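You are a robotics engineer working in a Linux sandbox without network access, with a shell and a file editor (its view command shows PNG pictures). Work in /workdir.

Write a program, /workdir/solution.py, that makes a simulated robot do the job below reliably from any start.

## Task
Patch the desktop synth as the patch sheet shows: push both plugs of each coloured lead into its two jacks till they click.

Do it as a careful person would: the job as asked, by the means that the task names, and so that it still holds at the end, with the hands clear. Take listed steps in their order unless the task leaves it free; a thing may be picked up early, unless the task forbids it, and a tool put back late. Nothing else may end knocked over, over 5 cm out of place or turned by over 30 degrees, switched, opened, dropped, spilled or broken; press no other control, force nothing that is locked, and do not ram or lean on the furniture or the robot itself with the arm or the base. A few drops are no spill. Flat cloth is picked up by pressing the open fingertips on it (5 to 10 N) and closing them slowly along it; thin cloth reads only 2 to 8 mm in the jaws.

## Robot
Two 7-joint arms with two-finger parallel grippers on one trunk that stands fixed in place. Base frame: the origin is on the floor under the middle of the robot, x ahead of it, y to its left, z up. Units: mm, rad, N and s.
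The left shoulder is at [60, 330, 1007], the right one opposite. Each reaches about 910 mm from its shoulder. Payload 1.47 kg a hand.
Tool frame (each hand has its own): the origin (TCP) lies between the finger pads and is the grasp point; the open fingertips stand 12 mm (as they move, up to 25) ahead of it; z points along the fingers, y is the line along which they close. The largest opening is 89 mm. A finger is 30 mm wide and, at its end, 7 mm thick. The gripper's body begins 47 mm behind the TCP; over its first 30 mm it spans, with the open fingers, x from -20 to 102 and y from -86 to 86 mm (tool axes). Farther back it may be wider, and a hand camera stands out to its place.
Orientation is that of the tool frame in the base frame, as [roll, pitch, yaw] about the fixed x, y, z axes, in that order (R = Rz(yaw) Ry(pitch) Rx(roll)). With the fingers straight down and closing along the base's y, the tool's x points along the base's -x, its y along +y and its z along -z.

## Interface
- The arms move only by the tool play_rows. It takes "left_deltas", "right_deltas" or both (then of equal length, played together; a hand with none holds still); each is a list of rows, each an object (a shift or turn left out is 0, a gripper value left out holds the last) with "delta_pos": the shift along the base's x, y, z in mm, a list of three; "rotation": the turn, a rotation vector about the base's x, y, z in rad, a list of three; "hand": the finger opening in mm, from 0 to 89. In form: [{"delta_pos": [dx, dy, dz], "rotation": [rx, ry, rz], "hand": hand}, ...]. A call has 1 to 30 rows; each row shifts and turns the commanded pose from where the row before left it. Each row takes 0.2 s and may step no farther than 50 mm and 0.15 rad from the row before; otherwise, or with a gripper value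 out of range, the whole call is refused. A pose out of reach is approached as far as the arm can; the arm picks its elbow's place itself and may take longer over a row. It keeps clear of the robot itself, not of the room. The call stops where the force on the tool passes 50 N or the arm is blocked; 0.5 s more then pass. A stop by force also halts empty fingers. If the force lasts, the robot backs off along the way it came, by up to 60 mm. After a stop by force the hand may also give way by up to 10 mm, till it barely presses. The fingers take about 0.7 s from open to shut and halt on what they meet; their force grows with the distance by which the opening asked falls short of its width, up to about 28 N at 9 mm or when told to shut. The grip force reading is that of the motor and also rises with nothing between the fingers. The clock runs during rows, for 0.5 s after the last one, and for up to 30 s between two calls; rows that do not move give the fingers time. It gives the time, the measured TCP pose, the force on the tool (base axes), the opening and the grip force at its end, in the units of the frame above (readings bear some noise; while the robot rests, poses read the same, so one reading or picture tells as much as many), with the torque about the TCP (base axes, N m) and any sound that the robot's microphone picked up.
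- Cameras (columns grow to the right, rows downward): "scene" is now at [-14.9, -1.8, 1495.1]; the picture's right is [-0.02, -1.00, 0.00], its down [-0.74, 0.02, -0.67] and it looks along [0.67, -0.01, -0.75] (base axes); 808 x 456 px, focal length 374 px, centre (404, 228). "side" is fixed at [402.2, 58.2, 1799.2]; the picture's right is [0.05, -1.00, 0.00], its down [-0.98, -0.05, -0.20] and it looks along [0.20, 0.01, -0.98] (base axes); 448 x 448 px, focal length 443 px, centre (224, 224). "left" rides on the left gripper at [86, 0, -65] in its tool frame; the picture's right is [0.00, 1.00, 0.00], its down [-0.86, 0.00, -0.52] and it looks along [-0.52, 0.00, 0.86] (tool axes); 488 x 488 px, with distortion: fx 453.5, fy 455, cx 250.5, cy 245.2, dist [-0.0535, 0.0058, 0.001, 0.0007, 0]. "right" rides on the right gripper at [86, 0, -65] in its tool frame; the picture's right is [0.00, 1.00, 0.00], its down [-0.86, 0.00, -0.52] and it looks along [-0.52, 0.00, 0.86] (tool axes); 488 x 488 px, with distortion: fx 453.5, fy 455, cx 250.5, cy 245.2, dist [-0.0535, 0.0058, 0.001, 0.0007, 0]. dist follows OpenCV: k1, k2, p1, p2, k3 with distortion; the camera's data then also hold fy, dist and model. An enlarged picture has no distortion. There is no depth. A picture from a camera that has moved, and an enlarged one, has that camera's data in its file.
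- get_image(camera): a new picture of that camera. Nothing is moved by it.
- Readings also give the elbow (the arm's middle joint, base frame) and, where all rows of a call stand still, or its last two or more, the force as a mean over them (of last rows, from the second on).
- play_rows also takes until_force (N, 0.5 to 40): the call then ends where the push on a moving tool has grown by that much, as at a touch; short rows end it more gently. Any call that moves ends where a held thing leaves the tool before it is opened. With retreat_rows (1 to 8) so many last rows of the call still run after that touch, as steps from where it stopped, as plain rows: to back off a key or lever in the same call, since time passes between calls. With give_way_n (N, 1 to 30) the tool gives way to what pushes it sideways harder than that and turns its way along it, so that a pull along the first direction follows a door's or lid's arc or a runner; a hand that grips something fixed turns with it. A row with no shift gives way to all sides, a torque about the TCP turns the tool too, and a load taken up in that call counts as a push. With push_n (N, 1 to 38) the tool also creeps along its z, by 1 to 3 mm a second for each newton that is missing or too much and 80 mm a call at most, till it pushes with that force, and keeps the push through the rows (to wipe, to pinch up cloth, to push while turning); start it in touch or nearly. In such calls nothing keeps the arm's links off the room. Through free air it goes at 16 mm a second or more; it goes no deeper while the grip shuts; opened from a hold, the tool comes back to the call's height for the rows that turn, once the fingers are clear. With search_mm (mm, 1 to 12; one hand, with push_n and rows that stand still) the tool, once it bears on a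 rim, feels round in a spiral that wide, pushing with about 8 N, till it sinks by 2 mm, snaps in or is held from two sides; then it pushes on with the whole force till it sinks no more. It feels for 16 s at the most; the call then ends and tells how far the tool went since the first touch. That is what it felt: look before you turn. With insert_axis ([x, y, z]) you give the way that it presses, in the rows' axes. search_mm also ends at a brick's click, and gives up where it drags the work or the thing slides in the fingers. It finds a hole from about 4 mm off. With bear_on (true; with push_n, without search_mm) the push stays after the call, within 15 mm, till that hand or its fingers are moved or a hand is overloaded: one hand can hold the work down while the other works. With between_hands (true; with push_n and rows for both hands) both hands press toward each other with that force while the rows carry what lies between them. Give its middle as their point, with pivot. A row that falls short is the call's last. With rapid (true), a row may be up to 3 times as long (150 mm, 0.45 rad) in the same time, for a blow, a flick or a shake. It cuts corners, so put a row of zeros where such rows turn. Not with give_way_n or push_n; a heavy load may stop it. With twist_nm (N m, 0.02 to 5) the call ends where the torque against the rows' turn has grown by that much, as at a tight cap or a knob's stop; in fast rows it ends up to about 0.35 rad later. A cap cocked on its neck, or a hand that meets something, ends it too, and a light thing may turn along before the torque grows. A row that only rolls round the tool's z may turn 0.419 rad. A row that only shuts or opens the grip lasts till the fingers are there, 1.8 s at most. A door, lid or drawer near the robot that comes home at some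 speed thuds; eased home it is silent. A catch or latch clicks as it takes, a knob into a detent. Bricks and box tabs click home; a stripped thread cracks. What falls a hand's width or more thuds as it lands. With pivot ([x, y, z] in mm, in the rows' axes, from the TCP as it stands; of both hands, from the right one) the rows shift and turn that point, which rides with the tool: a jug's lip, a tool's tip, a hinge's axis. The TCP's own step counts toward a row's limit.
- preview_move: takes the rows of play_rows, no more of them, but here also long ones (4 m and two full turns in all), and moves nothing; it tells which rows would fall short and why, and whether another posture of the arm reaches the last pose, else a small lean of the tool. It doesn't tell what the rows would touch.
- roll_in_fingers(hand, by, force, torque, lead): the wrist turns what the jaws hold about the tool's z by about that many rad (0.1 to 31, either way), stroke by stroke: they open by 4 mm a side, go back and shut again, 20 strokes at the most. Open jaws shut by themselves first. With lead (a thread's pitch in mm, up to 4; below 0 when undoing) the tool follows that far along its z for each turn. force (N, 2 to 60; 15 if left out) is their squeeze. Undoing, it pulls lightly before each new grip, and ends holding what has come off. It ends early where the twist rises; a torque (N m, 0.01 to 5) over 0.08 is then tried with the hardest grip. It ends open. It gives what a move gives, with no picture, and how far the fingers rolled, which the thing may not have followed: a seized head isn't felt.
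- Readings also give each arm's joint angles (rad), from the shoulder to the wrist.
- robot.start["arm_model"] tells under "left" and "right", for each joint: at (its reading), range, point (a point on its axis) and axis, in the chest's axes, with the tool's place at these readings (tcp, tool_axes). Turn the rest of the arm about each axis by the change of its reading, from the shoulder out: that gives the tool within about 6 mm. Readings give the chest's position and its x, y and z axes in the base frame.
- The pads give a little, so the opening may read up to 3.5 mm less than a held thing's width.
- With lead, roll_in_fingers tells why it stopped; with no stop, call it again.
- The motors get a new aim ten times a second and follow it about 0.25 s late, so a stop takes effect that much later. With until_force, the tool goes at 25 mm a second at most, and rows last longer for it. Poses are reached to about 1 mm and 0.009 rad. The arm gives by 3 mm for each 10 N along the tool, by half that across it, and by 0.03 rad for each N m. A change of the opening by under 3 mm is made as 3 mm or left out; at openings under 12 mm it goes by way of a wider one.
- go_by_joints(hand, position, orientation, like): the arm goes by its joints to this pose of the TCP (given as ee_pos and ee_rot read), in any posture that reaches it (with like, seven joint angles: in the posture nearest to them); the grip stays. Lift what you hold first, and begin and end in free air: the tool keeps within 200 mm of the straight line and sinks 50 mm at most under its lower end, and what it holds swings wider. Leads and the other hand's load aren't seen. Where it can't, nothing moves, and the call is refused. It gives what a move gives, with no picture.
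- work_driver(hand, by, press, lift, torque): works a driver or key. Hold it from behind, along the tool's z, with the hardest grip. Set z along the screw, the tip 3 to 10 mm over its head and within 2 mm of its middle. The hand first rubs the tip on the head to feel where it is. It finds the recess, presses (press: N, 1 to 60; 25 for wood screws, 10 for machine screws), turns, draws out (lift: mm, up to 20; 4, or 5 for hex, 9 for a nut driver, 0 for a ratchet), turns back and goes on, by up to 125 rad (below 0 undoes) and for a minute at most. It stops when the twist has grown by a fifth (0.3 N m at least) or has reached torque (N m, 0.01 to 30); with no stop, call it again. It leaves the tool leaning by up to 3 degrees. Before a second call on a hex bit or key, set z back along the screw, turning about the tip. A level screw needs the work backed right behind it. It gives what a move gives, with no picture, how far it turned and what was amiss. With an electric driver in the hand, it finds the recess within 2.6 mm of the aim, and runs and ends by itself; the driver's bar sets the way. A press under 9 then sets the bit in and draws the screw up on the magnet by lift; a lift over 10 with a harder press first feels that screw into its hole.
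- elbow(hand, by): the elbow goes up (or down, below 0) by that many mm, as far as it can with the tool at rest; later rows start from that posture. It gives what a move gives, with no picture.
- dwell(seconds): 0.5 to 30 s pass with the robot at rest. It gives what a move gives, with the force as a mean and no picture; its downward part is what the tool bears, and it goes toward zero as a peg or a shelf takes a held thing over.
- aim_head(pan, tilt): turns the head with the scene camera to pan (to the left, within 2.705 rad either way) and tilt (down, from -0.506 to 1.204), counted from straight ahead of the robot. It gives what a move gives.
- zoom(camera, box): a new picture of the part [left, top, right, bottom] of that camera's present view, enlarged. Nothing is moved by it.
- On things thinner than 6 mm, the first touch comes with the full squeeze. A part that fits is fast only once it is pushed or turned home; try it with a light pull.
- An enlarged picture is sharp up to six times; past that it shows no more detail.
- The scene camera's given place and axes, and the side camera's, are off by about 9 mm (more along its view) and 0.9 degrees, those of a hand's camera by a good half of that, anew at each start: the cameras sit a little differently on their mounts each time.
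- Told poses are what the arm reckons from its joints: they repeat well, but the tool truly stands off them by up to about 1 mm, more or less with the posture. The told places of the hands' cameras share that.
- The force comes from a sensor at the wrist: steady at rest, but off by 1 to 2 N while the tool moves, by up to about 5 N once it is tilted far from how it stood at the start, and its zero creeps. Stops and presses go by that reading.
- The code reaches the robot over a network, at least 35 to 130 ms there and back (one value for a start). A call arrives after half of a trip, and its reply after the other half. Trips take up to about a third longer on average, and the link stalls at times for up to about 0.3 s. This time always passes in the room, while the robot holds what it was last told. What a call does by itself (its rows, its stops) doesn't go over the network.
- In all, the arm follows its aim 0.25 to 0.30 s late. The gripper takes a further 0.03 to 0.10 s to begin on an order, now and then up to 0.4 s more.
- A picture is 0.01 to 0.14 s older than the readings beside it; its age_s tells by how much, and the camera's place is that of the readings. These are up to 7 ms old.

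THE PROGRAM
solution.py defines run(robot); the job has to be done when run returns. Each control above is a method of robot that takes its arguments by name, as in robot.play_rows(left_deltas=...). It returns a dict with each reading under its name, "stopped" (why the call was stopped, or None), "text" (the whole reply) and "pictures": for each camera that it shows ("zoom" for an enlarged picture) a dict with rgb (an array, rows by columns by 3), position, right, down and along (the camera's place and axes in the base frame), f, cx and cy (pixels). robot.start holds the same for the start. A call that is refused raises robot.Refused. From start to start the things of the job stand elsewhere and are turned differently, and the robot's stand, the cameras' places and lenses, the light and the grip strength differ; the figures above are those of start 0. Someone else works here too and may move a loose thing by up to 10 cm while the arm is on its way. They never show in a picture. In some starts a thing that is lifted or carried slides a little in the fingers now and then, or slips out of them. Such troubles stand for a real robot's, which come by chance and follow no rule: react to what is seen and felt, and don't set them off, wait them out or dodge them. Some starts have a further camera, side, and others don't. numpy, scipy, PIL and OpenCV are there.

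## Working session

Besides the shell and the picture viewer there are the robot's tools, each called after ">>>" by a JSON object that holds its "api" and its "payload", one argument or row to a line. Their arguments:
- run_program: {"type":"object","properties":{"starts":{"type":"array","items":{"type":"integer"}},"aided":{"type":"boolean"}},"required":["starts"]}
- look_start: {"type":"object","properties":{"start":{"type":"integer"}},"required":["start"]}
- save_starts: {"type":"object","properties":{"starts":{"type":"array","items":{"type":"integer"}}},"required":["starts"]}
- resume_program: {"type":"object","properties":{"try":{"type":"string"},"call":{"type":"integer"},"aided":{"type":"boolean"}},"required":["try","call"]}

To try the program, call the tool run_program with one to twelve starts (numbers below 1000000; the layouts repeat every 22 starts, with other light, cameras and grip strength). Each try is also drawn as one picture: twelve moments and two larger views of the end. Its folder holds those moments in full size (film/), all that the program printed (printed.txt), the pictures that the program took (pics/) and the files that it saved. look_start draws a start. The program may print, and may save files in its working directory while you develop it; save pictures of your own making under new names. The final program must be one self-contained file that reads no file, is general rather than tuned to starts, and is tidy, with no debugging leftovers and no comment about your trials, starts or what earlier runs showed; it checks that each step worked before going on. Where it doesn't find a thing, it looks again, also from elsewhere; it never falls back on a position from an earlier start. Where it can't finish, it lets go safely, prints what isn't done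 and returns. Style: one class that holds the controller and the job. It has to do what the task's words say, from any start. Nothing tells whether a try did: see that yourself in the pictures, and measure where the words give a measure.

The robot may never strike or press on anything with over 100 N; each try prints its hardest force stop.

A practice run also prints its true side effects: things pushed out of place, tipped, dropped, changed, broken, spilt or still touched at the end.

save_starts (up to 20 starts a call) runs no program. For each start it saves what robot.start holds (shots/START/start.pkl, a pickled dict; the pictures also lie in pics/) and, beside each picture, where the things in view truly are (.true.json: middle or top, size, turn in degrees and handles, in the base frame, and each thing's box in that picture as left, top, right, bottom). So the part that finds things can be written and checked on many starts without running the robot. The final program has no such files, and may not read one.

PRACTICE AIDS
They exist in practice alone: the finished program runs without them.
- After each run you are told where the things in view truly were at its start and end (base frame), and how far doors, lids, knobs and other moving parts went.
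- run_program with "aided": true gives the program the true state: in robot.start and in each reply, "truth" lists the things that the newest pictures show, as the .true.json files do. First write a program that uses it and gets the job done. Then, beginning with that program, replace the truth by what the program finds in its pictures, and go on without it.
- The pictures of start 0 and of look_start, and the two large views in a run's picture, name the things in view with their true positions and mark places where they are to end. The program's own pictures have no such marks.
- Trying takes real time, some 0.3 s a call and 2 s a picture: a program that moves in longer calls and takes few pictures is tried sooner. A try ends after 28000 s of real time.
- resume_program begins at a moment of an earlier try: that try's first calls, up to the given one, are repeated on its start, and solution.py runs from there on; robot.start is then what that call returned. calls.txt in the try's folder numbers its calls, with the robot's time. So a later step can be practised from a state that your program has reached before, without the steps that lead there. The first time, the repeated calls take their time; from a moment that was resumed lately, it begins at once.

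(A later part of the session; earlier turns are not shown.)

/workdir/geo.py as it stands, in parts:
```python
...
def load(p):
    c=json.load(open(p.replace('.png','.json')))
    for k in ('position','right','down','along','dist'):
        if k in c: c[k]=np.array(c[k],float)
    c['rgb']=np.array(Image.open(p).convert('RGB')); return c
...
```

View /workdir/v/a.png

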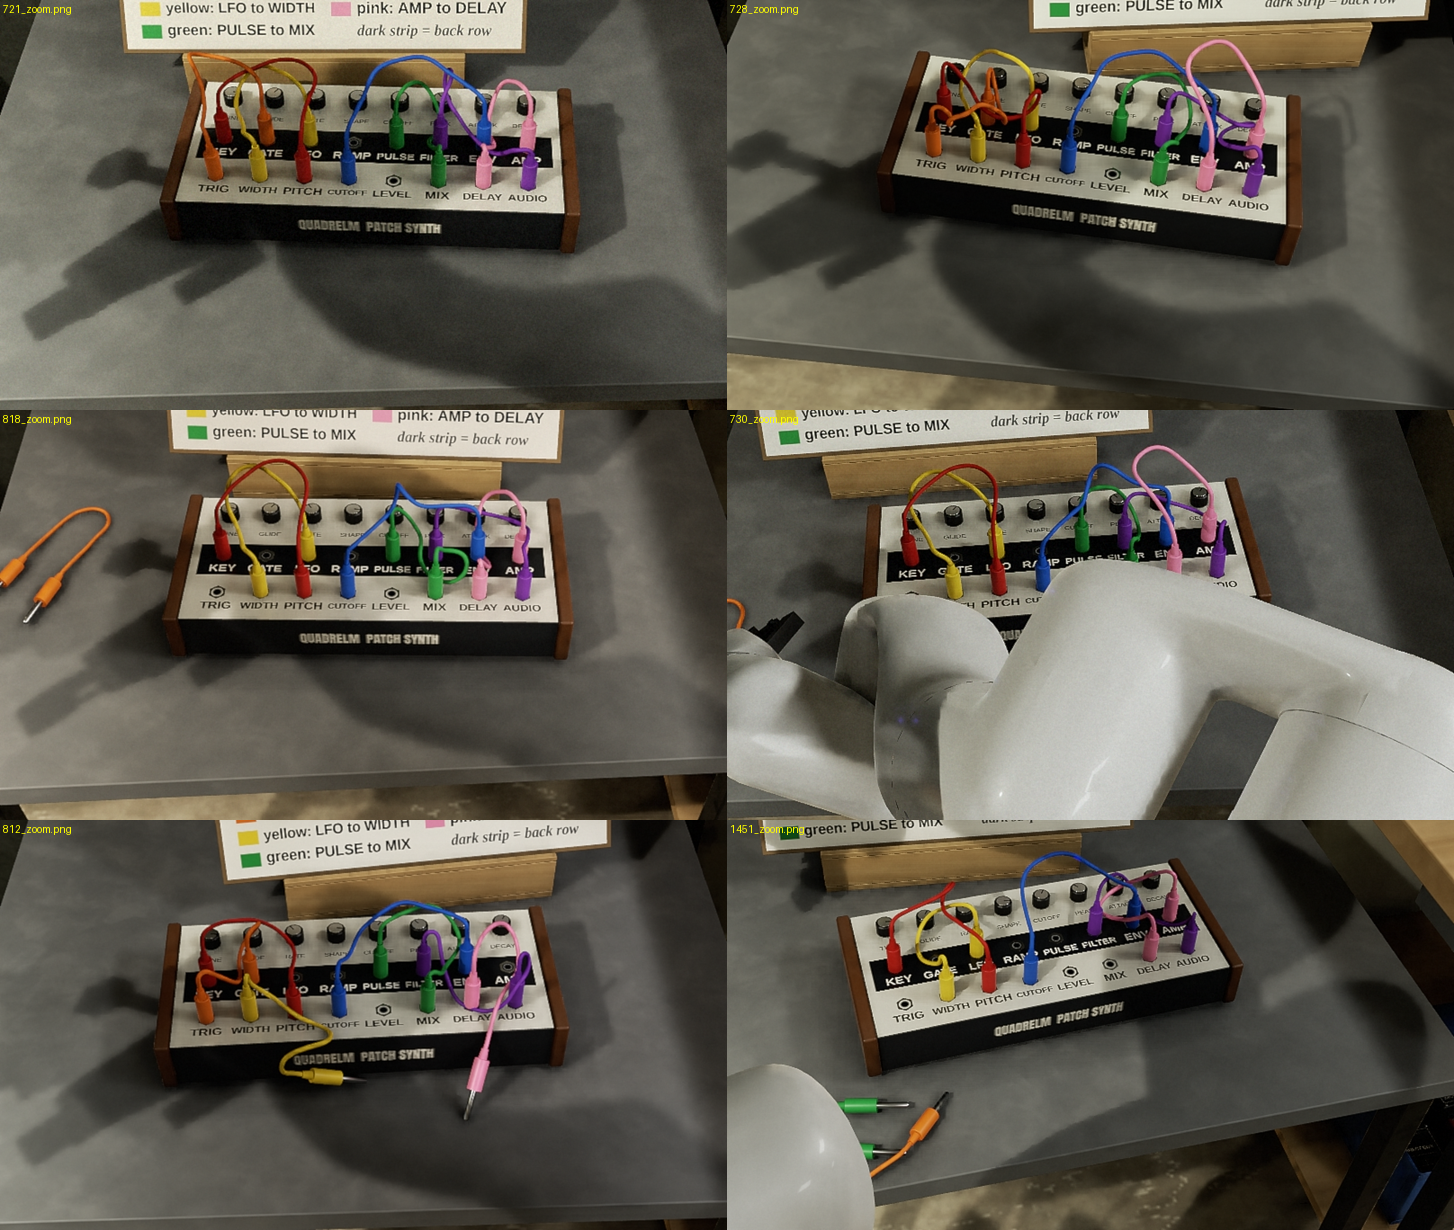

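```bash
cd /workdir && for s in 0 1 2 3 9 14; do grep -v '   \.' runs/013_start$s/log.txt | grep -B2 "no longer" | grep "close\|plan" | sed 's/  */ /g' | cut -c1-170 | sed "s/^/$s /"; done; echo; grep -h " close " runs/013_start*/log.txt | awk '{print $5}' | sort -n | tr '\n' ' '
```

```text
0  272.7 #194 plan right shift 0.0 [ 61.27 -115.49 -43.26] [ 0.06 -0.41 0.91] [-13.55 -0. 12.43] 115.0 24.0 True
0  279.4 #197 close 1.0 1.0 [ 3.06 2.26 -8.52] [ 0.14 0.1 -0.41]
0  291.6 #208 plan right direct 2.97 [ 63.75 -157.49 -45.37] [ 0.02 -0.32 0.95] [-5.89 -0. 30.33] 65.0 24.0 False
0  297.6 #211 close 0.98 0.95 [ 1.21 1.33 -6.2 ] [ 0.06 0.05 -0.32]
0  306.8 #220 plan right shift 0.0 [ 61.19 -115.34 -44.42] [ 0.06 -0.39 0.92] [-23.04 0. 13.86] 115.0 24.0 True
0  313.7 #223 close 1.0 1.0 [ 2.85 2.15 -7.92] [ 0.13 0.09 -0.39]
0  325.3 #233 plan right shift 0.0 [ 63.53 -157.1 -47.35] [ 0.01 -0.27 0.96] [-15.79 -0. 17.24] 115.0 24.0 False
0  332.2 #236 close 1.0 1.0 [ 0.83 1.1 -4.2 ] [ 0.04 0.04 -0.27]
1  182.7 #131 plan right shift 0.0 [ -72.95 -115.8 -47.14] [ 0. -0.26 0.97] [-17.77 -0. 18.79] 102.0 24.0 False
1  190.4 #134 close 1.0 1.0 [ 0.49 0.9 -4.25] [ 0.02 0.03 -0.26]
1  797.8 #554 plan right direct 0.09 [302.56 18.91 -42.87] [-0.35 -0.01 0.94] [-20.89 0. 15.68] 79.0 24.0 False
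1  804.6 #559 close 0.87 0.9 [ 6.06 -2.05 -10.63] [ 0.13 -0.04 -0.23]
1  815.9 #568 plan right direct 0.09 [319.02 10.31 10.85] [-0.04 0. 1. ] [-20.89 -0. 15.68] 79.0 24.0 False
1  820.3 #571 close 0.5 0.0 [-0.04 -0. 0.05] [-0. -0. 0.]
2  670.1 #472 close 0.96 0.9 [ -3.4 -6.26 -29.4 ] [-0.25 -0.06 -0.48]
2  850.3 #605 plan left shift 4.18 [-186.9 135.31 -4.11] [0.1 0.27 0.96] [-58.46 0. 40.54] 75.0 16.0 False
2  858.7 #608 close 0.7 0.51 [-0.23 0.1 1.16] [0. 0.01 0.05]
3  324.7 #214 plan left direct 2.11 [-55.27 -74.81 -34.18] [-0.41 0.34 0.85] [-12.54 0. 27.91] 65.0 24.0 False
3  329.2 #217 close 0.98 0.95 [ 2.09 -0.06 -3.51] [ 0.28 0. -0.45]
3  637.7 #431 plan left direct 3.2 [-17.76 62.04 6.74] [ 0.11 -0.1 0.99] [-16.1 0. 32.11] 65.0 24.0 False
3  644.5 #434 close 0.77 0.54 [ 0.41 0.28 -1.06] [ 0. 0.01 -0.03]
3  659.6 #446 plan left direct 7.16 [-17.62 62.67 6.05] [ 0.12 -0.1 0.99] [-0.58 0. 32.85] 50.0 24.0 False
3  666.2 #449 close 0.78 0.4 [ 0.27 0.24 -0.76] [ 0. 0.01 -0.03]
9  172.6 #126 plan left shift 0.5 [-105.4 -0.39 27.54] [-0.67 -0.74 -0.01] [-0.99 0. 13.88] 115.0 24.0 False
9  179.6 #129 close 0.63 0.25 [-0.09 0.14 1.4 ] [ 0. -0. -0.]
9  1640.3 #1213 plan left direct 3.47 [5.35 9.39 5.91] [-0.02 0. 1. ] [-15.59 0. 33.2 ] 65.0 24.0 False
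9  1650.8 #1220 close 0.71 0.14 [-0.13 -0.05 -0.16] [ 0. -0. -0.01]
14  311.9 #218 plan left direct 1.4 [-163.93 -98.09 -43.32] [-0. 0.37 0.93] [-8.78 -0. 25.55] 79.0 24.0 False
14  318.0 #221 close 0.99 0.98 [ 0.98 -1.19 -8.22] [ 0.05 -0.07 -0.37]
14  1029.4 #709 close 0.53 -0.0 [ 1.68 -0.3 -2.82] [0.02 0. 0.01]
14  1042.8 #720 plan left shift 3.25 [-186.94 -6. 0.01] [ 0.05 -0. 1. ] [18.61 -0. 27.07] 105.0 16.0 False
14  1047.8 #723 close 0.37 -0.05 [ 3.67 0.41 -2.65] [ 0. 0.03 -0.13]

-0.05 -0.0 0.0 0.14 0.25 0.4 0.51 0.54 0.62 0.7 0.7 0.7 0.74 0.75 0.75 0.79 0.79 0.85 0.85 0.87 0.88 0.89 0.9 0.9 0.9 0.9 0.9 0.92 0.93 0.93 0.93 0.93 0.93 0.93 0.94 0.95 0.95 0.95 0.95 0.95 0.95 0.95 0.95 0.95 0.95 0.95 0.95 0.95 0.95 0.95 0.95 0.95 0.95 0.95 0.97 0.97 0.98 0.99 1.0 1.0 1.0 1.0 1.0 1.0 1.0 1.0 1.0 1.0 1.0 1.0 1.0 1.0 1.0 1.0 1.0 1.0 1.0 1.0 1.0 1.0 1.0 1.0 1.0 1.0 1.0 1.0 1.0 1.0 1.0 1.0 1.0 1.0 1.0 1.0 1.0 1.0 1.0 1.0 1.0 1.0 1.0 1.0 1.0 1.0 1.0 1.0 1.0 
```

```bash
cd /workdir && p(){ awk -v a=$2 -v b=$3 '$1>=a && $1<=b' runs/013_start$1/log.txt | grep -v '   \.' | sed 's/array//g; s/  */ /g' | cut -c1-150; }; echo S2; p 2 305 342;  echo S3; p 3 595 627; echo S3b; p 3 950 1030
```

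```text
S2
 306.3 #208 peck -1.5 -0.0 17.78 [-0.1 -0.3 0.2]
 307.1 #209 press 16.93 [-1.1 -0.1 2.2] 14.0 
 307.9 #210 press 15.58 [-1. -0.7 4.8] 14.0 
 308.8 #211 press 11.76 [1. 0.3 2.7] 14.0 
 309.6 #212 press 9.56 [-1.5 -0.8 5.4] 14.0 
 310.4 #213 press 8.77 [-1.6 -0.1 8. ] 14.0 
 311.2 #214 press 8.42 [-1.5 -0.2 10.2] 14.0 
 312.1 #215 press 7.78 [-2.1 -0.9 13.5] 14.0 
 312.9 #216 press 7.59 [-4. -1.4 17.2] 14.0 
 313.7 #217 press 0.21 [-0.6 -0.6 11.5] 14.0 
 314.5 #218 press 0.11 [-2.4 -1.3 16. ] 14.0 
 315.3 #219 press -0.22 [-0.5 0.1 17.1] 14.0 
 316.1 #220 press -0.73 [-2.4 -1. 20.2] 14.0 
 316.9 #221 press -1.01 [-2.5 -0.6 22. ] 14.0 
 317.7 #222 press -2.23 [-3.1 -1.8 23.6] 14.0 
 318.5 #223 press -2.37 [-1.7 -0.4 24.1] 14.0 
 319.3 #224 press -2.53 [-1.4 -0.5 26.1] 14.0 
 320.1 #225 press -2.6 [-2.4 -0.8 27.9] 14.0 
 320.9 #226 press -2.73 [-1. -0.6 28.7] 14.0 
 322.5 #227 pushing 60 6
 328.0 #231 press -1.94 [0.7 0.6 3.2] 14.0 
 328.8 #232 press -1.94 [-2.1 -1.3 7.4] 14.0 
 329.6 #233 press -1.89 [-0.7 -0.4 7.5] 14.0 
 330.4 #234 press -1.97 [-2.1 -0.8 10.5] 14.0 
 331.2 #235 press -1.9 [-1.3 -0.4 11.6] 14.0 
 332.0 #236 press -1.99 [-1.5 -1.1 13.9] 14.0 
 332.9 #237 press -1.95 [-1.5 -1.3 15.2] 14.0 
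 333.7 #238 press -2.09 [-2.1 -0.3 17.7] 14.0 
 334.5 #239 press -2.17 [-1.4 -0.3 18.7] 14.0 
 335.3 #240 press -2.75 [-2.3 -0.9 20.2] 14.0 
 336.1 #241 press -3.37 [-1. -0.3 21.4] 14.0 
 340.3 #244 SETBACK purple 7 the plug did not click
 340.3 #246 ==== purple 7
S3
 600.1 #396 in hand 0.1 [-0.34 0.64 0.23] [ 0.02 -0.03 0.01]
 600.1 #396 hover [9, 11] [-0.17 0.01 0. ]
 603.8 #398 peck 0.0 0.0 19.34 [0.4 0.1 0.7]
 604.7 #399 press 17.46 [0.2 0.4 2.4] 13.9 
 605.6 #400 press 17.38 [-1.7 1.1 6.6] 13.9 
 606.4 #401 press 17.4 [-1.3 1. 9.3] 13.9 
 607.3 #402 press 17.35 [-3.8 1.7 13.1] 13.9 
 608.1 #403 press 17.36 [-3.4 2. 16.1] 13.9 
 609.0 #404 press 17.35 [-3. 1.7 19. ] 13.9 
 609.9 #405 press 17.37 [-3.2 1.6 21.8] 13.9 
 610.7 #406 press 17.3 [-3.1 1.3 24.7] 13.9 
 611.6 #407 press 17.37 [-2.5 1.7 27.2] 13.9 
 612.5 #408 press 17.35 [-3. 1.4 30.9] 13.9 
 613.3 #409 press 17.21 [-3.1 1.8 33.8] 13.9 
 614.2 #410 press 16.1 [-1.4 1.1 34.6] 13.9 
 615.0 #411 press 4.41 [-3.8 1. 27.2] 13.6 
 616.0 #412 press 4.34 [-4.2 1.9 30.3] 13.6 
 616.9 #413 press 4.28 [-5.8 1.9 34.5] 13.6 
 617.7 #414 press -4.61 [-7.6 0.9 29.9] 13.6 
 619.4 #415 pushing 42.26 9
 625.9 #420 SETBACK yellow 10 the plug did not click
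 625.9 #422 ==== yellow 10
S3b
 951.0 #624 peck 0.0 0.0 19.34 [ 0. -0.7 1.2]
 951.9 #625 press 17.53 [-1.9 -1.4 5.2] 13.9 
 952.7 #626 press 16.65 [-0.2 -0.6 5.8] 13.9 
 953.6 #627 press 12.65 [-0.7 -0.9 6.1] 13.9 
 954.5 #628 press 11.53 [-1.3 -0.4 7.6] 13.9 
 955.3 #629 press 11.25 [-3.5 -1.2 11.6] 13.9 
 956.2 #630 press 10.6 [-4. -1.8 14.5] 13.9 
 957.1 #631 press 10.06 [-1.6 -0.6 16.7] 13.9 
 957.9 #632 press 9.42 [-3.9 -1.5 20.3] 13.9 
 958.8 #633 press 8.86 [-2.9 -0.5 22.4] 13.9 
 959.6 #634 press 2.58 [ 1.4 0.5 17.6] 13.9 
 960.5 #635 press 2.25 [-2.8 -1.7 22.9] 13.9 
 961.4 #636 press 1.45 [-2.6 -1.1 24.7] 13.9 
 962.2 #637 press -0.27 [-2.1 -1.5 26.1] 13.9 
 963.1 #638 press -0.41 [-2. -0.5 27.3] 13.9 
 964.0 #639 press -0.61 [-0.6 -0.4 28. ] 13.9 
 964.8 #640 press -0.71 [-2.8 -1.1 31.3] 13.9 
 965.7 #641 press -0.71 [-1.6 -1. 32.2] 13.9 
 966.5 #642 press -0.81 [-2.4 -0.6 34.7] 13.9 
 967.4 #643 press -0.81 [-1.2 -0.6 35.7] 13.9 
 968.3 #644 press -0.87 [-3.2 -1.3 38.8] 13.9 
 969.1 #645 press -0.91 [-1.4 -0.4 39.2] 13.9 
 970.0 #646 press -0.97 [-1.3 -0.6 41.5] 13.9 
 972.1 #647 pushing 60 6
 976.4 #651 press -1.19 [-1. 0.2 1.7] 13.9 
 977.2 #652 press -1.15 [-2.5 -0.5 5.3] 13.9 
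 978.1 #653 press -1.17 [-2.2 -0.7 7.2] 13.9 
 979.0 #654 press -1.16 [-0.6 -0.2 7.9] 13.9 
 979.8 #655 press -1.15 [-1.5 0.2 10.7] 13.9 
 980.7 #656 press -1.2 [-1. 0. 11.1] 13.9 
 981.6 #657 press -1.24 [-1.7 -0.6 13.8] 13.9 
 982.4 #658 press -1.24 [-3. -1.1 15.6] 13.9 
 983.3 #659 press -1.24 [-2.6 -1. 17.7] 13.9 
 984.2 #660 press -1.22 [-1.7 -0.9 18.3] 13.9 
 985.0 #661 press -1.36 [-0.9 -0.2 20. ] 13.9 
 985.9 #662 press -1.35 [-1.1 -0.3 21.5] 13.9 
 986.8 #663 press -1.52 [-2.6 -0.7 24.5] 13.9 
 987.6 #664 press -1.84 [-1.8 -0.9 25.1] 13.9 
 988.5 #665 press -3.05 [-0.8 -0.9 24.5] 13.9 
 992.9 #668 SETBACK pink 6 the plug did not click
 992.9 #670 ==== pink 6
 999.5 #673 follow 0.76 0.76 [4, 15] [ 0.21 0.22 0. -0.04]
 1005.0 #677 found pink [(1.0, ([104.1, -78.2, -37.7]), ([-0.69, 0.23, -0.69])), (0.96, ([104.9, 0. , 2.2]), ([-0. , 0.01, -1. ]))]
 1005.0 #677 pushing 60 6
 1013.8 #682 press 1.44 [-2.2 -1.6 4.6] 13.9 
 1014.6 #683 press 1.45 [-1.6 -1.9 8.1] 13.9 
 1015.5 #684 press 1.68 [-3.5 -1.5 11.9] 13.9 
 1016.4 #685 press 1.7 [-3.1 -1.7 15.3] 13.9 
 1017.2 #686 press 1.64 [-2.8 -0.8 18.6] 13.9 
 1018.1 #687 press 1.54 [-1.5 -0.7 22.1] 13.9 
 1019.0 #688 press 1.39 [-4.1 -1.8 25.9] 13.9 
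 1019.8 #689 press 0.96 [-1.5 -0.7 28.1] 13.9 
 1020.7 #690 press 0.83 [-3. -1.3 30.7] 13.9 
 1021.5 #691 press 0.01 [-2.2 -1.1 33.3] 13.9 
 1022.4 #692 press -2.14 [ 0.2 0. 33.4] 13.9 
 1023.3 #693 press -2.46 [ 0.1 -0.3 35. ] 13.9 
 1024.1 #694 press -3.29 [-0.2 0.1 36.4] 13.9 
 1028.9 #697 SETBACK pink 6 the plug did not click
 1028.9 #699 ==== pink 6
```

```bash
cd /workdir && p(){ awk -v a=$2 -v b=$3 '$1>=a && $1<=b' runs/013_start$1/log.txt | grep -v '   \.' | grep -v "${4:-zzz}" | sed 's/array//g; s/  */ /g' | cut -c1-190; }; echo S14; p 14 690 1100 "press\|follow\|touch\|snap\|====";  echo S2; p 2 800 1022 "press\|follow\|snap\|====" 
```

```text
S14
 707.5 #484 found blue [(0.97, ([-253., 66., -51.]), ([-0.97, -0.24, -0. ])), (0.93, ([-222.9, 93.2, -51.1]), ([-0.57, -0.82, 0. ]))]
 707.5 #484 plan left shift 0.62 [-252.97 66.03 -50.99] [-0.03 0.12 0.99] [-7. 0. 19.5] 90.0 24.0 False
 716.4 #491 close 0.98 1.0 [ 0.01 0.12 -0.49] [-0. 0. -0.]
 721.8 #495 grip 14.1 [-7.17 0. 20.65] -89.88 22.0
 721.8 #495 lay at [ -7.41 -111.34 -51. ] [-0.44 -0.9 0. ]
 721.8 #495 carry room 14.6 41
 746.7 #508 found blue [(1.0, ([ -6.9, -111.9, -51.9]), ([-0.45, -0.89, 0. ]))]
 746.7 #508 plan left direct 0.57 [ -6.9 -111.94 -51.91] [0. 0. 1.] [-19.11 0. 24.81] 79.0 24.0 False
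 752.4 #511 close 1.0 1.0 [-0.12 0.33 0.31] [ 0. -0. -0.]
 758.0 #515 grip 13.5 [-19.02 -0. 25.29] -78.86 26.0
 758.0 #515 carry room 19.64 36
 766.7 #518 in hand 0.75 [1.2 1.26 1.41] [ 0.01 -0.01 0.04]
 766.7 #518 hover [3, 9, 14] [0.03 0.12 0. ]
 770.1 #520 peck 0.0 0.0 25.81 [0.1 0.5 0.1]
 795.5 #543 found blue [(0.99, ([-20.9, -0.2, -0.1]), ([ 0. , -0.01, -1. ])), (0.95, ([-43.2, -64.5, -37.3]), ([-0.65, -0.24, -0.72]))]
 795.5 #543 plan left direct 1.52 [-43.22 -64.53 -37.25] [-0.74 0. 0.67] [-7.62 -0. 32.23] 50.0 24.0 False
 800.7 #546 close 0.95 0.95 [-0.05 -0. -0.4 ] [-0.02 -0. 0.02]
 805.2 #549 grip 14.1 [-7.48 0. 30.81] -51.64 19.0
 805.2 #549 carry room 16.42 17
 819.3 #551 in hand 0.47 [ 2.75 1.98 -3.22] [-0.07 -0. -0.11]
 819.3 #551 hover [] [0. 0. 0.]
 822.8 #553 peck 0.0 0.0 27.4 [1.2 0.1 2.2]
 827.8 #556 peck 1.5 0.0 27.44 [ 0.3 -0.2 1.5]
 831.5 #559 peck 0.5 1.5 25.88 [ 0.4 -0.2 1.9]
 845.5 #575 pushing 51.64 6
 865.9 #597 NOTE l 1 {} off [ 5.88 -6.11 37.33] F [-1.7, 1.9, 2.9] q [ 0.98 0.97 -0.63 1.51 -0.92 -0.14 1.48] stopped in row 1 (left hand): the arm was blocked; the commanded pose is now the
 869.8 #600 SETBACK blue 14 the plug did not click
 886.1 #612 found blue [(0.74, ([104.8, 50.1, 2. ]), ([ 0. , -0.01, -1. ]))]
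 886.1 #612 pushing 50 6
 906.3 #629 SETBACK blue 14 the plug did not click
 918.8 #640 found blue [(0.9, ([104.7, 50.2, 0.6]), ([-0.01, -0. , -1. ]))]
 918.8 #640 pushing 50 6
 953.1 #667 found orange []
 964.1 #672 found orange []
 973.5 #676 found orange [(0.75, ([-187. , -34.9, -8. ]), ([0.01, 0.02, 1. ]))]
 973.5 #676 plan left shift 4.75 [-187.02 -34.9 -7.95] [-0.94 0.33 0.01] [-18.3 -0. 28.23] 105.0 16.0 False
 980.3 #679 close 0.7 0.75 [ 0.53 -0.69 -1.16] [ 0.04 -0.03 -0. ]
 984.8 #682 grip 14.4 [-17.79 0. 28.68] 102.11 0.0
 984.8 #682 lay at [-162. -105. -51.] [0.08 1. 0. ]
 984.8 #682 carry room 15.72 44
 986.1 #683 NOTE l 44 {} off [49.44 4.51 87.94] F [0.9, 1.0, -0.2] q [-0.01 0.7 0.12 2.45 -0.24 -1.29 -0.05] stopped in row 3 (left hand): the held thing left the tool; the commanded pose is
 986.1 #683 SETBACK orange 0 the plug slipped out of the fingers
 998.7 #694 found orange []
 1007.5 #698 found orange [(0.65, ([-187.3, -34. , -7. ]), ([0.03, 0.04, 1. ]))]
 1012.9 #701 found orange [(0.8, ([-189.8, -44.8, -4.9]), ([-0.49, 0.18, 0.85]))]
 1012.9 #701 plan left shift 5.12 [-189.78 -44.78 -4.92] [ 0.25 -0.91 0.34] [-21.02 0. 18.09] 105.0 16.0 False
 1020.1 #705 via parking 5.08
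 1029.4 #709 close 0.53 -0.0 [ 1.68 -0.3 -2.82] [0.02 0. 0.01]
 1029.4 #709 SETBACK orange 0 the plug is no longer where it was
 1042.8 #720 found orange [(0.9, ([-187.5, 89.6, 0.4]), ([ 1. , -0.05, 0.04])), (0.74, ([-186.9, -6. , 0. ]), ([-1. , 0.05, 0.05]))]
 1042.8 #720 plan left shift 3.25 [-186.94 -6. 0.01] [ 0.05 -0. 1. ] [18.61 -0. 27.07] 105.0 16.0 False
 1047.8 #723 close 0.37 -0.05 [ 3.67 0.41 -2.65] [ 0. 0.03 -0.13]
 1047.8 #723 SETBACK orange 0 the plug is no longer where it was
 1057.0 #732 found orange [(0.77, ([-187. , 104.1, -2.7]), ([ 1. , -0.07, -0.03]))]
 1068.7 #739 found orange [(0.82, ([-188.4, 86.8, 0. ]), ([ 0.99, -0.03, 0.14]))]
 1068.7 #739 SETBACK orange 0 the plug lies where the fingers cannot take it
 1085.6 #751 found orange [(0.77, ([-190.8, 123.6, -25.6]), ([ 0.98, 0. , -0.19])), (0.63, ([-186. , 72.8, 17.5]), ([ 0.6 , -0.1 , 0.79]))]
 1098.0 #757 found orange [(0.85, ([-188.5, 83.7, -1.1]), ([ 0.98, -0.04, -0.22])), (0.76, ([-188.2, 20.1, 1.3]), ([-0.9 , 0.1 , 0.43])), (0.71, ([-185.3, 92.6, -30.9]), ([ 0.83, -0.18, -0.5
 1098.0 #757 SETBACK orange 0 the plug lies where the fingers cannot take it
S2
 814.0 #581 found orange [(0.81, ([-185.1, -11.4, -35.1]), ([-0.99, 0.03, 0.16])), (0.74, ([-189.5, 117.4, 19.8]), ([-0.47, 0.04, 0.88]))]
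 828.6 #588 found orange [(0.81, ([-186.7, -34.4, -2. ]), ([-0.99, -0.11, 0. ])), (0.63, ([-187.5, 101.3, 1.3]), ([0.99, 0.1 , 0.11]))]
 828.6 #588 plan right shift 1.72 [-186.72 -34.38 -2.03] [0. 0. 1.] [-3.95 0. 20.22] 115.0 24.0 False
 832.6 #591 close 0.75 0.62 [ 0.28 -0.04 0.32] [ 0. -0.01 0.06]
 836.4 #594 touch 8.84 [-0.1 -0.7 -0.8]
 837.4 #595 SETBACK orange 0 the fingers met something above the plug
 850.3 #605 found orange [(0.81, ([-186.9, 135.3, -4.1]), ([ 0.99, 0.06, -0.12]))]
 850.3 #605 plan left shift 4.18 [-186.9 135.31 -4.11] [0.1 0.27 0.96] [-58.46 0. 40.54] 75.0 16.0 False
 858.7 #608 close 0.7 0.51 [-0.23 0.1 1.16] [0. 0.01 0.05]
 858.7 #608 SETBACK orange 0 the plug is no longer where it was
 874.5 #620 found orange [(0.64, ([-187.1, 96.8, 3.2]), ([0.98, 0.08, 0.19])), (0.6, ([-188.5, 135.5, -32.5]), ([0.97, 0.17, 0.18]))]
 879.1 #623 found orange []
 884.0 #626 found orange [(0.61, ([-185.7, 130.5, -0.3]), ([ 0.09, -0.25, 0.97]))]
 894.0 #631 found orange []
 903.2 #635 found orange [(0.61, ([-187.4, -9.5, 5.4]), ([0.64, 0.11, 0.76]))]
 904.6 #637 found orange []
 909.7 #639 found orange [(0.64, ([-186.8, -29.3, -1.8]), ([-0.99, -0.07, -0.1 ]))]
 916.2 #643 found orange []
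 918.7 #645 found orange []
 923.8 #648 found orange []
 927.9 #652 found orange [(0.95, ([-338.8, -71.2, -51.9]), ([-1. , 0.03, 0. ]))]
 939.0 #659 found orange [(0.99, ([-338.8, -70.7, -50.9]), ([-1. , 0.03, 0. ])), (0.97, ([-382.4, -66. , -51.3]), ([-1. , 0.02, 0. ]))]
 939.0 #659 SETBACK orange 0 the plug lies where the fingers cannot take it
 952.6 #669 found orange [(1.0, ([-338.3, -71.4, -49.9]), ([-1. , 0.03, -0. ]))]
 965.5 #677 found orange [(0.99, ([-338.8, -70.7, -50.7]), ([-1. , 0.02, 0. ])), (0.98, ([-382.3, -66. , -50.8]), ([-1. , 0.02, 0. ]))]
 965.5 #677 SETBACK orange 0 the plug lies where the fingers cannot take it
 980.1 #687 found orange [(1.0, ([-338.3, -71.7, -49.6]), ([-1. , 0.03, -0. ])), (1.0, ([-382. , -67. , -50.5]), ([-1. , 0.02, -0. ]))]
 980.1 #687 plan left direct 3.0 [-338.28 -71.68 -49.56] [-0. 0. 1.] [-17.07 -0. 30.02] 65.0 24.0 True
 985.5 #690 close 0.95 0.85 [ 0.12 0.53 -1.48] [-0. -0. 0.]
 989.8 #693 touch 2.64 [ 0.1 0.1 -0.7]
 990.8 #694 grip 14.0 [-16.28 0. 32.35] -65.2 12.5
 990.8 #694 carry room 25.4 44
 1001.4 #697 in hand 0.76 [-0.72 -0.01 0.86] [-0. -0. -0.01]
 1001.4 #697 hover [0, 9] [-0.37 -0.03 0. ]
 1005.1 #699 peck 0.0 0.0 18.69 [0.3 0.5 0.2]
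 1016.2 #712 pushing 60 6
```

```bash
cd /workdir && for s in 0 1 2 3 9 14; do grep -v '   \.' runs/013_start$s/log.txt | awk -v s=$s '/====/{c=$4" "$5} /in hand/{h=$0; n=0} /peck/{if(n==0){sub(/.*in hand/,"",h); printf "%s %s %s |%s", s, $2, c, h; n=1} printf " (%.1f %.1f %.1f)", $4,$5,$6} /snap/&&/NOTE/{print " snap"} /SETBACK/&&n==1{print " FAIL"; n=2}' | sed 's/  */ /g' | awk '{ if ($5+0<0.62 || $6+0<0.62 || gsub(/\(/,"(")>1 || /FAIL/) print}' | cut -c1-210; done
```

```text
0 #43 green 5 | 0.73 [0.05 0.75 0.44] [0.01 0. 0.04] (0.0 0.0 19.1) snap
0 #72 green 12 | 0.82 [-0.6 0.29 1.7 ] [-0. -0.02 -0. ] (0.0 0.0 19.1) snap
0 #127 yellow 1 | 0.7 [-0.1 -1.18 -0.46] [ 0.01 -0. 0.04] (0.0 0.0 28.4) (1.5 0.0 19.2) snap
0 #163 yellow 10 | 0.67 [-0.26 0.32 -0.64] [ 0. -0.01 0. ] (0.0 0.0 21.3) snap
 FAIL
0 #258 purple 7 | 0.7 [ 3.08 -1.77 -0.6 ] [ 0.02 -0.05 0.03] (0.0 0.0 19.5) snap
0 #288 purple 13 | 0.97 [ 1.38 -0.82 0.58] [0.03 0.01 0.04] (0.0 0.0 26.9) snap
0 #340 pink 6 | 0.85 [-0.68 -1.17 1.26] [0. 0. 0.] (0.0 0.0 19.3) snap
0 #372 pink 15 | 0.73 [-0.8 -2.23 -1.22] [-0.03 -0.03 -0.03] (0.0 0.0 22.3) snap
0 #422 red 2 | 0.91 [-0.36 -0.94 1.36] [ 0. -0. 0.02] (0.0 0.0 19.5) snap
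0 #459 red 8 | 0.97 [3.71 0.56 0.28] [ 0.06 -0.01 0.06] (0.0 0.0 26.0) snap
0 #507 blue 3 | 0.75 [-0.07 1.35 0.08] [-0. 0.01 -0.01] (0.0 0.0 20.1) snap
0 #542 blue 14 | 0.84 [2.32 1.84 2.21] [ 0.07 -0.02 0.06] (0.0 0.0 21.2) snap
0 #610 orange 0 | 0.53 [-2.3 1.33 -1.54] [ 0.04 -0.01 0.1 ] (0.0 0.0 19.7) snap
0 #638 orange 9 | 0.43 [-0.13 -0.04 0.11] [0.07 0.01 0.09] (0.0 0.0 26.4) snap
1 #42 green 5 | 0.62 [2.88 0.78 2.53] [ 0.02 -0.01 0.08] (0.0 0.0 26.6) (1.5 0.0 27.5) (-1.5 -0.0 18.4) snap
1 #96 green 12 | 0.71 [ 0.15 -0.4 -0.09] [-0. 0.01 -0. ] (0.0 0.0 27.7) (1.5 0.0 19.8) snap
 FAIL
1 #155 purple 7 | 0.64 [-0.76 -0.43 1.58] [0.01 0. 0.06] (0.0 0.0 19.9) snap
1 #186 purple 13 | 0.37 [1.69 0.51 1.3 ] [0.02 0. 0.02] (0.0 0.0 19.4) snap
1 #228 yellow 1 | 0.55 [ 0.51 -0.39 -0.13] [ 0.02 -0.01 0.04] (0.0 0.0 19.1) snap
1 #260 yellow 10 | 0.58 [ 0.07 1.1 -0.52] [ 0.06 -0.02 0.09] (0.0 0.0 23.7) snap
1 #312 orange 0 | 0.74 [1.03 0.29 1.52] [ 0.01 -0.02 0.02] (0.0 0.0 19.4) snap
1 #341 orange 9 | 0.24 [-0.14 0.03 -0.15] [ 0.01 -0. 0.02] (0.0 0.0 20.2) snap
1 #394 red 2 | 0.75 [ 0.86 -0.85 4.38] [ 0.03 -0.01 0.13] (0.0 0.0 19.4) snap
1 #433 red 8 | 0.8 [2.18 0.16 1.03] [ 0.01 -0.01 0.01] (0.0 0.0 19.6) snap
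1 #472 blue 3 | 0.65 [0.93 0.37 1.47] [ 0. -0.01 0.01] (0.0 0.0 26.5) snap
1 #506 blue 14 | 0.8 [1.78 0.85 0.41] [ 0.02 -0.01 0.03] (0.0 0.0 28.4) (1.5 0.0 28.4) (0.5 -1.5 29.0) (0.0 1.5 20.8) snap
 FAIL
1 #596 pink 6 | 0.84 [-0.06 -0.04 0.5 ] [0.01 0.01 0.04] (0.0 0.0 19.3) snap
1 #626 pink 15 | 0.74 [-1.31 -1.03 -2.11] [-0.06 -0.02 -0.07] (0.0 0.0 28.4) (1.5 -0.0 27.2) (2.5 -1.0 27.8) (2.5 1.5 28.9) (1.0 -1.5 27.6) (-4.0 0.0 30.4) (1.5 -0.5 24.2) snap
2 #56 yellow 1 | 0.74 [0.68 0.21 1.57] [0. 0.01 0.01] (0.0 0.0 19.7) snap
2 #89 yellow 10 | 0.71 [3.94 0.78 1.4 ] [ 0.08 -0. 0.11] (0.0 0.0 19.1) snap
2 #125 green 5 | 0.62 [-1.04 0.15 1.32] [0.01 0. 0.02] (0.0 0.0 26.8) snap
2 #162 green 12 | 0.88 [3.54 0.44 0.69] [0.05 0.01 0.06] (0.0 0.0 20.9) snap
2 #205 purple 7 | 0.5 [-0.6 -0.07 2.62] [-0.02 0.01 -0.07] (0.0 0.0 28.9) (-1.5 -0.0 17.8) FAIL
 snap
2 #289 purple 13 | 0.23 [-0. -0. -0.] [0. 0. 0.] (0.0 0.0 20.5) snap
2 #336 blue 3 | 0.74 [0.58 0.35 0.76] [ 0.01 -0. 0.04] (0.0 0.0 19.2) snap
2 #365 blue 14 | 0.8 [-0.72 0.95 0.28] [ 0.01 -0.01 0.01] (0.0 0.0 18.9) snap
2 #412 red 2 | 0.7 [ 0.34 -0.71 2.22] [0.02 0. 0.08] (0.0 0.0 20.6) snap
2 #442 red 8 | 0.54 [ 0.76 -0.72 3.07] [0.04 0. 0.03] (0.0 0.0 19.3) snap
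 FAIL
2 #501 pink 6 | 0.8 [ 0.84 -0.17 1.96] [0. 0.02 0.02] (0.0 0.0 20.6) snap
2 #531 pink 15 | 0.63 [ 0.56 -0.29 -1.64] [-0.09 -0. -0.13] (0.0 0.0 28.9) (1.5 -0.0 30.1) (-1.5 0.0 28.4) (-1.5 -1.5 19.9) snap
 FAIL
2 #699 orange 0 | 0.76 [-0.72 -0.01 0.86] [-0. -0. -0.01] (0.0 0.0 18.7)
3 #54 purple 7 | 0.4 [-0.25 -0.61 0.77] [-0.01 0. -0.02] (0.0 0.0 19.0) snap
3 #85 purple 13 | 0.64 [ 0.16 0.61 -0.49] [-0.02 0. -0.02] (0.0 0.0 19.4) snap
3 #117 green 5 | 0.72 [-1.51 0.72 0.74] [-0. 0. -0.] (0.0 0.0 19.1) snap
3 #148 green 12 | 0.82 [1.53 0.57 0.91] [-0.02 0. -0.04] (0.0 0.0 20.3) snap
3 #192 red 2 | 0.53 [0.41 0.54 0.13] [-0. 0. -0.] (0.0 0.0 19.5) snap
 FAIL
3 #236 red 8 | 0.7 [-0.17 1.56 -1.61] [-0.03 0.03 -0.08] (0.0 0.0 25.6) snap
3 #278 blue 3 | 0.66 [0.23 0.47 0.75] [ 0.01 -0.02 0.04] (0.0 0.0 19.4) snap
3 #310 blue 14 | 0.87 [1.09 1.02 2.86] [0.05 0. 0.07] (0.0 0.0 23.0) snap
3 #361 yellow 1 | 0.7 [-0.03 -0.09 1.43] [-0. 0. -0.01] (0.0 0.0 26.7) snap
3 #398 yellow 10 | 0.1 [-0.34 0.64 0.23] [ 0.02 -0.03 0.01] (0.0 0.0 19.3) FAIL
3 #510 orange 0 | 0.7 [-0.05 0.96 0.82] [-0.01 -0. -0.03] (0.0 0.0 28.7) (1.5 0.0 20.4) snap
3 #551 orange 9 | 0.91 [ 1.41 0.33 -0.58] [-0.02 -0.01 -0.02] (0.0 0.0 24.3) snap
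3 #624 pink 6 | 0.85 [ 0.1 -0.26 1.89] [0.01 0. 0.03] (0.0 0.0 19.3) FAIL
9 #42 yellow 1 | 0.68 [-0.57 1.27 0.93] [ 0.02 -0. 0.07] (0.0 0.0 29.9) (-1.5 0.0 29.5) (-1.0 1.5 20.3) snap
9 #88 yellow 10 | 0.8 [-0.35 1.2 0.69] [-0.02 0. -0.04] (0.0 0.0 24.0) FAIL
 snap
9 #173 purple 7 | 0.5 [-0.56 0.29 -0.12] [ 0. -0.04 0. ] (0.0 0.0 28.4) (1.5 -0.0 29.2) (-2.0 0.0 29.1) (-0.5 -1.5 29.5) (-0.5 1.5 19.4) snap
9 #214 purple 13 | 0.35 [1.79 0.41 0.23] [-0. -0.03 -0. ] (0.0 0.0 27.1) (1.5 0.0 27.7) (-2.0 -0.0 27.3) (-0.5 -1.5 28.2) (-0.5 1.5 19.3) snap
 FAIL
9 #523 pink 6 | 0.65 [-0.35 1.5 -1.4 ] [-0. 0. -0.02] (0.0 0.0 30.4) (1.5 0.0 29.1) (3.0 0.0 29.5) (2.0 1.5 29.7) (2.0 -1.5 30.1) (-4.0 -0.0 30.2) (6.5 0.0 30.1) (-8.0 -0.0 30.2) (-2.0 3.5 30.2) (-2.0 -3.5 30.4
9 #590 pink 15 | 0.83 [0.78 1.41 2.29] [ 0.05 -0. 0.06] (0.0 0.0 29.9) (1.5 -0.0 29.7) (1.0 -1.5 29.5) (-3.5 -0.0 31.2) (3.5 -1.0 28.5) (5.0 0.5 28.7) (5.5 -2.0 29.4) (3.5 1.0 28.3) (4.0 3.0 24.1) (4.0 3.5 25.0
9 #772 pink 15 | 0.37 [-0.16 -0.54 -0.26] [-0.01 0.01 -0.01] (0.0 0.0 24.4) snap
 FAIL
9 #1003 blue 3 | 0.8 [0.23 1.03 1.09] [-0. 0. -0.01] (0.0 0.0 27.0) (1.5 0.0 26.2) (1.5 1.5 26.4) FAIL
9 #1055 blue 3 | 0.2 [-1.24 -0.88 -2.84] [0.07 0. 0.13] (0.0 0.0 43.4) (1.5 0.0 44.4) (0.5 -1.5 46.8) (-3.0 -0.0 46.6) (5.5 0.0 49.9) (-7.0 -0.0 42.7) (-1.0 3.0 46.1) (3.5 3.0 48.7) (9.5 0.0 49.7) snap
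 (-3.5 -3.5 37.8) (4.0 -3.5 41.0) (-5.0 3.5 36.1) (-11.0 -0.0 25.6) (-11.0 -0.5 25.4) (-12.0 -0.5 24.8) (-12.0 -0.0 23.8) (-11.5 -0.0 23.0) (-12.0 -1.0 22.9) (-11.5 -1.0 22.4) (-11.5 -0.5 22.4) (-12.0 -0.5 22.5
9 #1262 blue 14 | 0.22 [-0.5 -0.79 -1.52] [-0.02 0.01 -0.02] (0.0 0.0 29.1) (-1.5 -0.0 29.3) (0.0 -1.5 30.4) (-0.0 1.5 20.3) snap
9 #1331 red 2 | 0.73 [-1.6 -0.26 0.09] [ 0.01 -0.02 0.03] (0.0 0.0 22.2) snap
9 #1367 red 8 | 0.1 [-2.58 0.38 -2.08] [-0.01 0.01 -0.01] (0.0 0.0 19.4) snap
14 #54 purple 7 | 0.59 [ 0.89 -1.2 1.49] [ 0. -0. 0.02] (0.0 0.0 18.6) FAIL
 snap
14 #123 purple 13 | 0.15 [-1.55 -1.74 -2.43] [-0.04 -0.05 -0.04] (0.0 0.0 19.9) snap
14 #156 yellow 1 | 0.65 [ 1.2 -0.72 1.72] [0. 0. 0.01] (0.0 0.0 24.7) snap
14 #191 yellow 10 | 0.56 [-0.22 1.76 -1.16] [-0. 0.01 -0. ] (0.0 0.0 20.4) snap
 FAIL
14 #242 green 5 | 0.74 [-0.54 1.89 1.48] [0. 0.01 0. ] (0.0 0.0 18.9) snap
14 #276 green 12 | 0.56 [ 1.17 -0.44 -0.11] [0.01 0. 0.01] (0.0 0.0 19.3) snap
14 #317 red 2 | 0.75 [ 0.86 -0.79 2.41] [0.02 0. 0.09] (0.0 0.0 19.3) snap
14 #355 red 8 | 0.65 [-2.57 1.04 -2.65] [-0.08 0. -0.09] (0.0 0.0 27.8) (1.5 -0.0 26.4) snap
14 #408 pink 6 | 0.6 [ 1.66 -1.3 1.59] [0.01 0. 0.05] (0.0 0.0 27.9) (1.5 -0.0 28.7) (-2.0 0.0 19.7) snap
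14 #446 pink 15 | 0.55 [ 0.1 -0.41 -0.34] [0.01 0.01 0.01] (0.0 0.0 27.1) (-1.5 -0.0 19.6) snap
14 #520 blue 3 | 0.75 [1.2 1.26 1.41] [ 0.01 -0.01 0.04] (0.0 0.0 25.8) snap
14 #553 blue 14 | 0.47 [ 2.75 1.98 -3.22] [-0.07 -0. -0.11] (0.0 0.0 27.4) (1.5 0.0 27.4) (0.5 1.5 25.9) FAIL
```

```bash
cd /workdir && grep -h "survey orange" runs/013_start{2,14,9}/log.txt | sed 's/array//g; s/  */ /g' | cut -c1-170; grep -v '   \.' runs/013_start9/log.txt | grep "SETBACK\|NOTE\| plan \|lay at\|found green \[(" | grep -v "heard: snap" | sed 's/array//g; s/  */ /g; s/ F \[.*q / q /' | cut -c1-165 | awk '$1>60' | head -70
```

```text
 30.1 #23 survey orange [(0.94, ([-351., -68., -51.])), (0.91, ([-217., 164., -51.])), (0.91, ([-393., -63., -51.])), (0.75, ([439., -68., -51.]))]
 30.8 #23 survey orange [(0.79, ([-400., 71., -51.])), (0.73, ([-357., 42., -51.])), (0.68, ([ 267., -185., -51.])), (0.68, ([380., -68., -51.]))]
 32.3 #23 survey orange [(0.99, ([-349., 88., -51.])), (0.86, ([-204., 51., -51.])), (0.74, ([-200., 20., -51.])), (0.73, ([447., 44., -51.]))]
 78.4 #54 NOTE l 1 {} off [ 2.15 -0.02 10. ] q [-2.77 -0.25 3.03 2.79 -2.11 1.3 3.06] ['left hand out of reach, approached as far as the arm can: row 1 (row 1: joint
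 106.8 #78 plan left direct 1.46 [-15.94 -67.93 -32.75] [-0.68 -0.28 0.68] [-16.1 -0. 32.11] 65.0 24.0 False
 161.3 #116 SETBACK yellow 10 the plug did not click
 172.6 #126 plan left shift 0.5 [-105.4 -0.39 27.54] [-0.67 -0.74 -0.01] [-0.99 0. 13.88] 115.0 24.0 False
 179.6 #129 SETBACK yellow 10 the plug is no longer where it was
 220.3 #161 plan left direct 0.0 [ -46.77 -123.77 -51.65] [-0. 0. 1.] [-18.01 0. 28.68] 72.0 24.0 False
 279.2 #204 plan left direct 0.0 [114.42 -91.57 -38.88] [-0.43 -0.49 0.76] [-13. -0. 32.18] 42.0 24.0 False
 396.9 #289 SETBACK green 5 no loose plug was found
 459.4 #338 SETBACK green 5 no loose plug was found
 523.9 #386 SETBACK green 5 no loose plug was found
 585.0 #435 SETBACK green 5 no loose plug was found
 649.0 #483 SETBACK green 5 no loose plug was found
 661.4 #492 plan left shift 0.0 [312.93 -62.34 -51.03] [-0. -0. 1.] [-17.52 0. 17.61] 102.0 24.0 False
 673.0 #498 lay at [ 91.41 -111.34 -51. ] [-0.95 0.3 0. ]
 698.2 #511 plan left direct 0.17 [ 93.51 -115.61 -51.26] [ 0. -0. 1.] [-19.11 0. 24.81] 79.0 24.0 False
 784.1 #580 plan left direct 1.51 [120.79 -64. -36.33] [-0.65 -0.46 0.6 ] [-7.62 -0. 32.23] 50.0 24.0 False
 975.2 #747 SETBACK pink 15 the pin did not find the hole
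 975.2 #749 lay at [105. -72. -34.] [-0.48 -0.52 -0.71]
 1005.2 #762 plan left direct 2.03 [117.16 -68.25 -37.81] [-0.65 -0.34 0.68] [-4.45 0. 33.15] 42.0 24.0 False
 1064.2 #808 plan left direct 3.63 [-326.76 61.72 -51.01] [-0. -0. 1.] [-19.11 0. 24.81] 79.0 24.0 True
 1089.2 #821 NOTE l 60 {} off [-229.62 -41.69 124.22] q [ 0.15 -2.02 0.41 3.12 -0.23 1.66 0.99] ["left hand out of reach, approached as far as the arm can: row 5 (ro
 1089.2 #821 SETBACK orange 0 the lead caught on something
 1089.2 #823 lay at [-133.41 -111.34 -51. ] [ 0.39 -0.92 0. ]
 1160.7 #861 NOTE l 66 {} off [ -49.87 -152.58 -6.68] q [ 0.55 0.69 1.21 2.53 -0.31 1.65 -1.74] ["left hand out of reach, approached as far as the arm can: row 22 (r
 1160.7 #861 SETBACK orange 0 the left arm was stopped on its way
 1225.5 #905 SETBACK orange 0 the plug lies where the fingers cannot take it
 1258.1 #927 SETBACK orange 0 the plug lies where the fingers cannot take it
 1312.0 #959 NOTE l 64 {} off [ 57.82 -323.14 -132.91] q [ 1.49 -0.32 0.37 2.69 -0.45 1.41 -0.86] ["left hand out of reach, approached as far as the arm can: row 7 (
 1312.0 #959 SETBACK orange 0 the left arm was stopped on its way
 1322.5 #967 plan left shift 0.0 [-268.57 75.07 -52.87] [-0. -0. 1.] [-17.77 -0. 18.79] 102.0 24.0 False
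 1337.1 #978 lay at [ -7.41 -111.34 -51. ] [ 0.38 -0.92 0. ]
 1364.8 #991 plan left direct 0.24 [ -16.7 -101.79 -51.54] [-0. 0. 1.] [-19.11 -0. 24.81] 79.0 24.0 False
 1406.9 #1022 NOTE l 1 {} off [ 2.71 -1. 9.5 ] q [-2.82 -0.3 3.05 2.7 -2.43 1.25 3.07] ['left hand out of reach, approached as far as the arm can: row 1 (row 1: join
 1419.2 #1034 SETBACK blue 3 the plug did not click
 1434.2 #1044 plan left direct 0.0 [ -6.05 -79.76 -36.72] [-0.61 -0.38 0.69] [-20.03 0. 23.68] 65.0 24.0 False
 1597.8 #1190 SETBACK blue 3 the plug did not click
 1640.3 #1213 plan left direct 3.47 [5.35 9.39 5.91] [-0.02 0. 1. ] [-15.59 0. 33.2 ] 65.0 24.0 False
 1650.8 #1220 SETBACK blue 14 the plug is no longer where it was
 1667.8 #1233 plan left shift 0.5 [4.48 9.05 5.85] [-0.03 0. 1. ] [-13.87 0. 25.51] 78.0 24.0 False
 1676.1 #1239 lay at [-21. -72. -34.] [-0.48 -0.52 -0.71]
 1708.1 #1252 plan left direct 6.88 [-30.5 -51.24 -38.66] [-0.48 -0.84 0.26] [ 0.6 -0. 30.98] 42.0 24.0 False
 1772.8 #1299 plan left shift 2.39 [233.93 27.43 -52.26] [ 0.09 -0.08 0.99] [-25.91 0. 18.59] 102.0 24.0 False
 1783.5 #1306 lay at [ -76.59 -111.34 -51. ] [-0.95 0.3 0. ]
 1807.5 #1319 plan left direct 0.96 [ -73.82 -111.57 -51.89] [ 0. -0. 1.] [-19.11 -0. 24.81] 79.0 24.0 False
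 1862.0 #1356 plan left direct 1.37 [-27.01 -64.52 -37.5 ] [-0.48 -0.55 0.68] [-4.45 0. 33.15] 42.0 24.0 False
```

```bash
cd /workdir && cat > t.py <<'E'
import json,glob,numpy as np,pickle
for s in range(22):
    th={}
    for f in glob.glob(f'shots/{s}/pics/*.true.json')+glob.glob(f'shots/{s}/*.true.json'):
        d=json.load(open(f)); d=d if isinstance(d,list) else d.get('things',d)
        for t in d:
            if 'lead' in t['name'] and 'patch' in t['name']: th[t['name'].split()[0]]=[int(x) for x in t.get('middle',t.get('top'))[:2]]
    st=pickle.load(open(f'shots/{s}/start.pkl','rb'))
    print(s,np.round(st['head pan, tilt'],2),' '.join(f'{k[:3]}{th[k]}' for k in ('orange','blue','green','purple','yellow','red','pink') if k in th).replace(', ',','))
E
python3 t.py; python3 -c "
import pickle;m=pickle.load(open('/workdir/shots/0/start.pkl','rb'))['arm_model']['left'];print(m['range'],m['point'],m['tcp'])"; grep -h "out of reach" runs/013_start9/log.txt | sed 's/.*q \[/[/' | cut -c1-260
```

```text
[[-3.05433, 3.05433], [-2.02458, 2.05949], [-3.05433, 3.05433], [-0.05236, 3.15905], [-3.05433, 3.05433], [-1.65806, 3.10669], [-3.05433, 3.05433]] [[60.0, 330.0, 0.0], [60.0, 330.0, 0.0], [24.5, 367.9, 288.4], [70.3, 343.8, 297.2], [375.0, 176.6, 247.5], [375.0, 176.6, 247.5], [441.2, 139.1, 150.5]] [441.3, 139.3, 0.7]
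[-2.77 -0.25  3.03  2.79 -2.11  1.3   3.06]  ['left hand out of reach, approached as far as the arm can: row 1 (row 1: joint 3, 7 at its end (1 is at the shoulder); short by 5.0 mm and 0.0 rad)']
[ 0.15 -2.02  0.41  3.12 -0.23  1.66  0.99]  ["left hand out of reach, approached as far as the arm can: row 5 (row 5: the arm would meet the robot's body; short by 6.0 mm and 0.0 rad)"]
[ 0.55  0.69  1.21  2.53 -0.31  1.65 -1.74]  ["left hand out of reach, approached as far as the arm can: row 22 (row 22: the arm would meet the robot's body; short by 10.0 mm and 0.07 rad)"]
[ 1.49 -0.32  0.37  2.69 -0.45  1.41 -0.86]  ["left hand out of reach, approached as far as the arm can: row 7 (row 7: the arm would meet the robot's body; short by 15.0 mm and 0.087 rad)"]
[-2.82 -0.3   3.05  2.7  -2.43  1.25  3.07]  ['left hand out of reach, approached as far as the arm can: row 1 (row 1: joint 3, 7 at its end (1 is at the shoulder); short by 5.0 mm and 0.017 rad)']Traceback (most recent call last):
  File "/workdir/t.py", line 7, in <module>
    if 'lead' in t['name'] and 'patch' in t['name']: th[t['name'].split()[0]]=[int(x) for x in t.get('middle',t.get('top'))[:2]]
                                                                                               ~~~~~~~~~~~~~~~~~~~~~~~~~~~~^^^^
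TypeError: 'NoneType' object is not subscriptable
```

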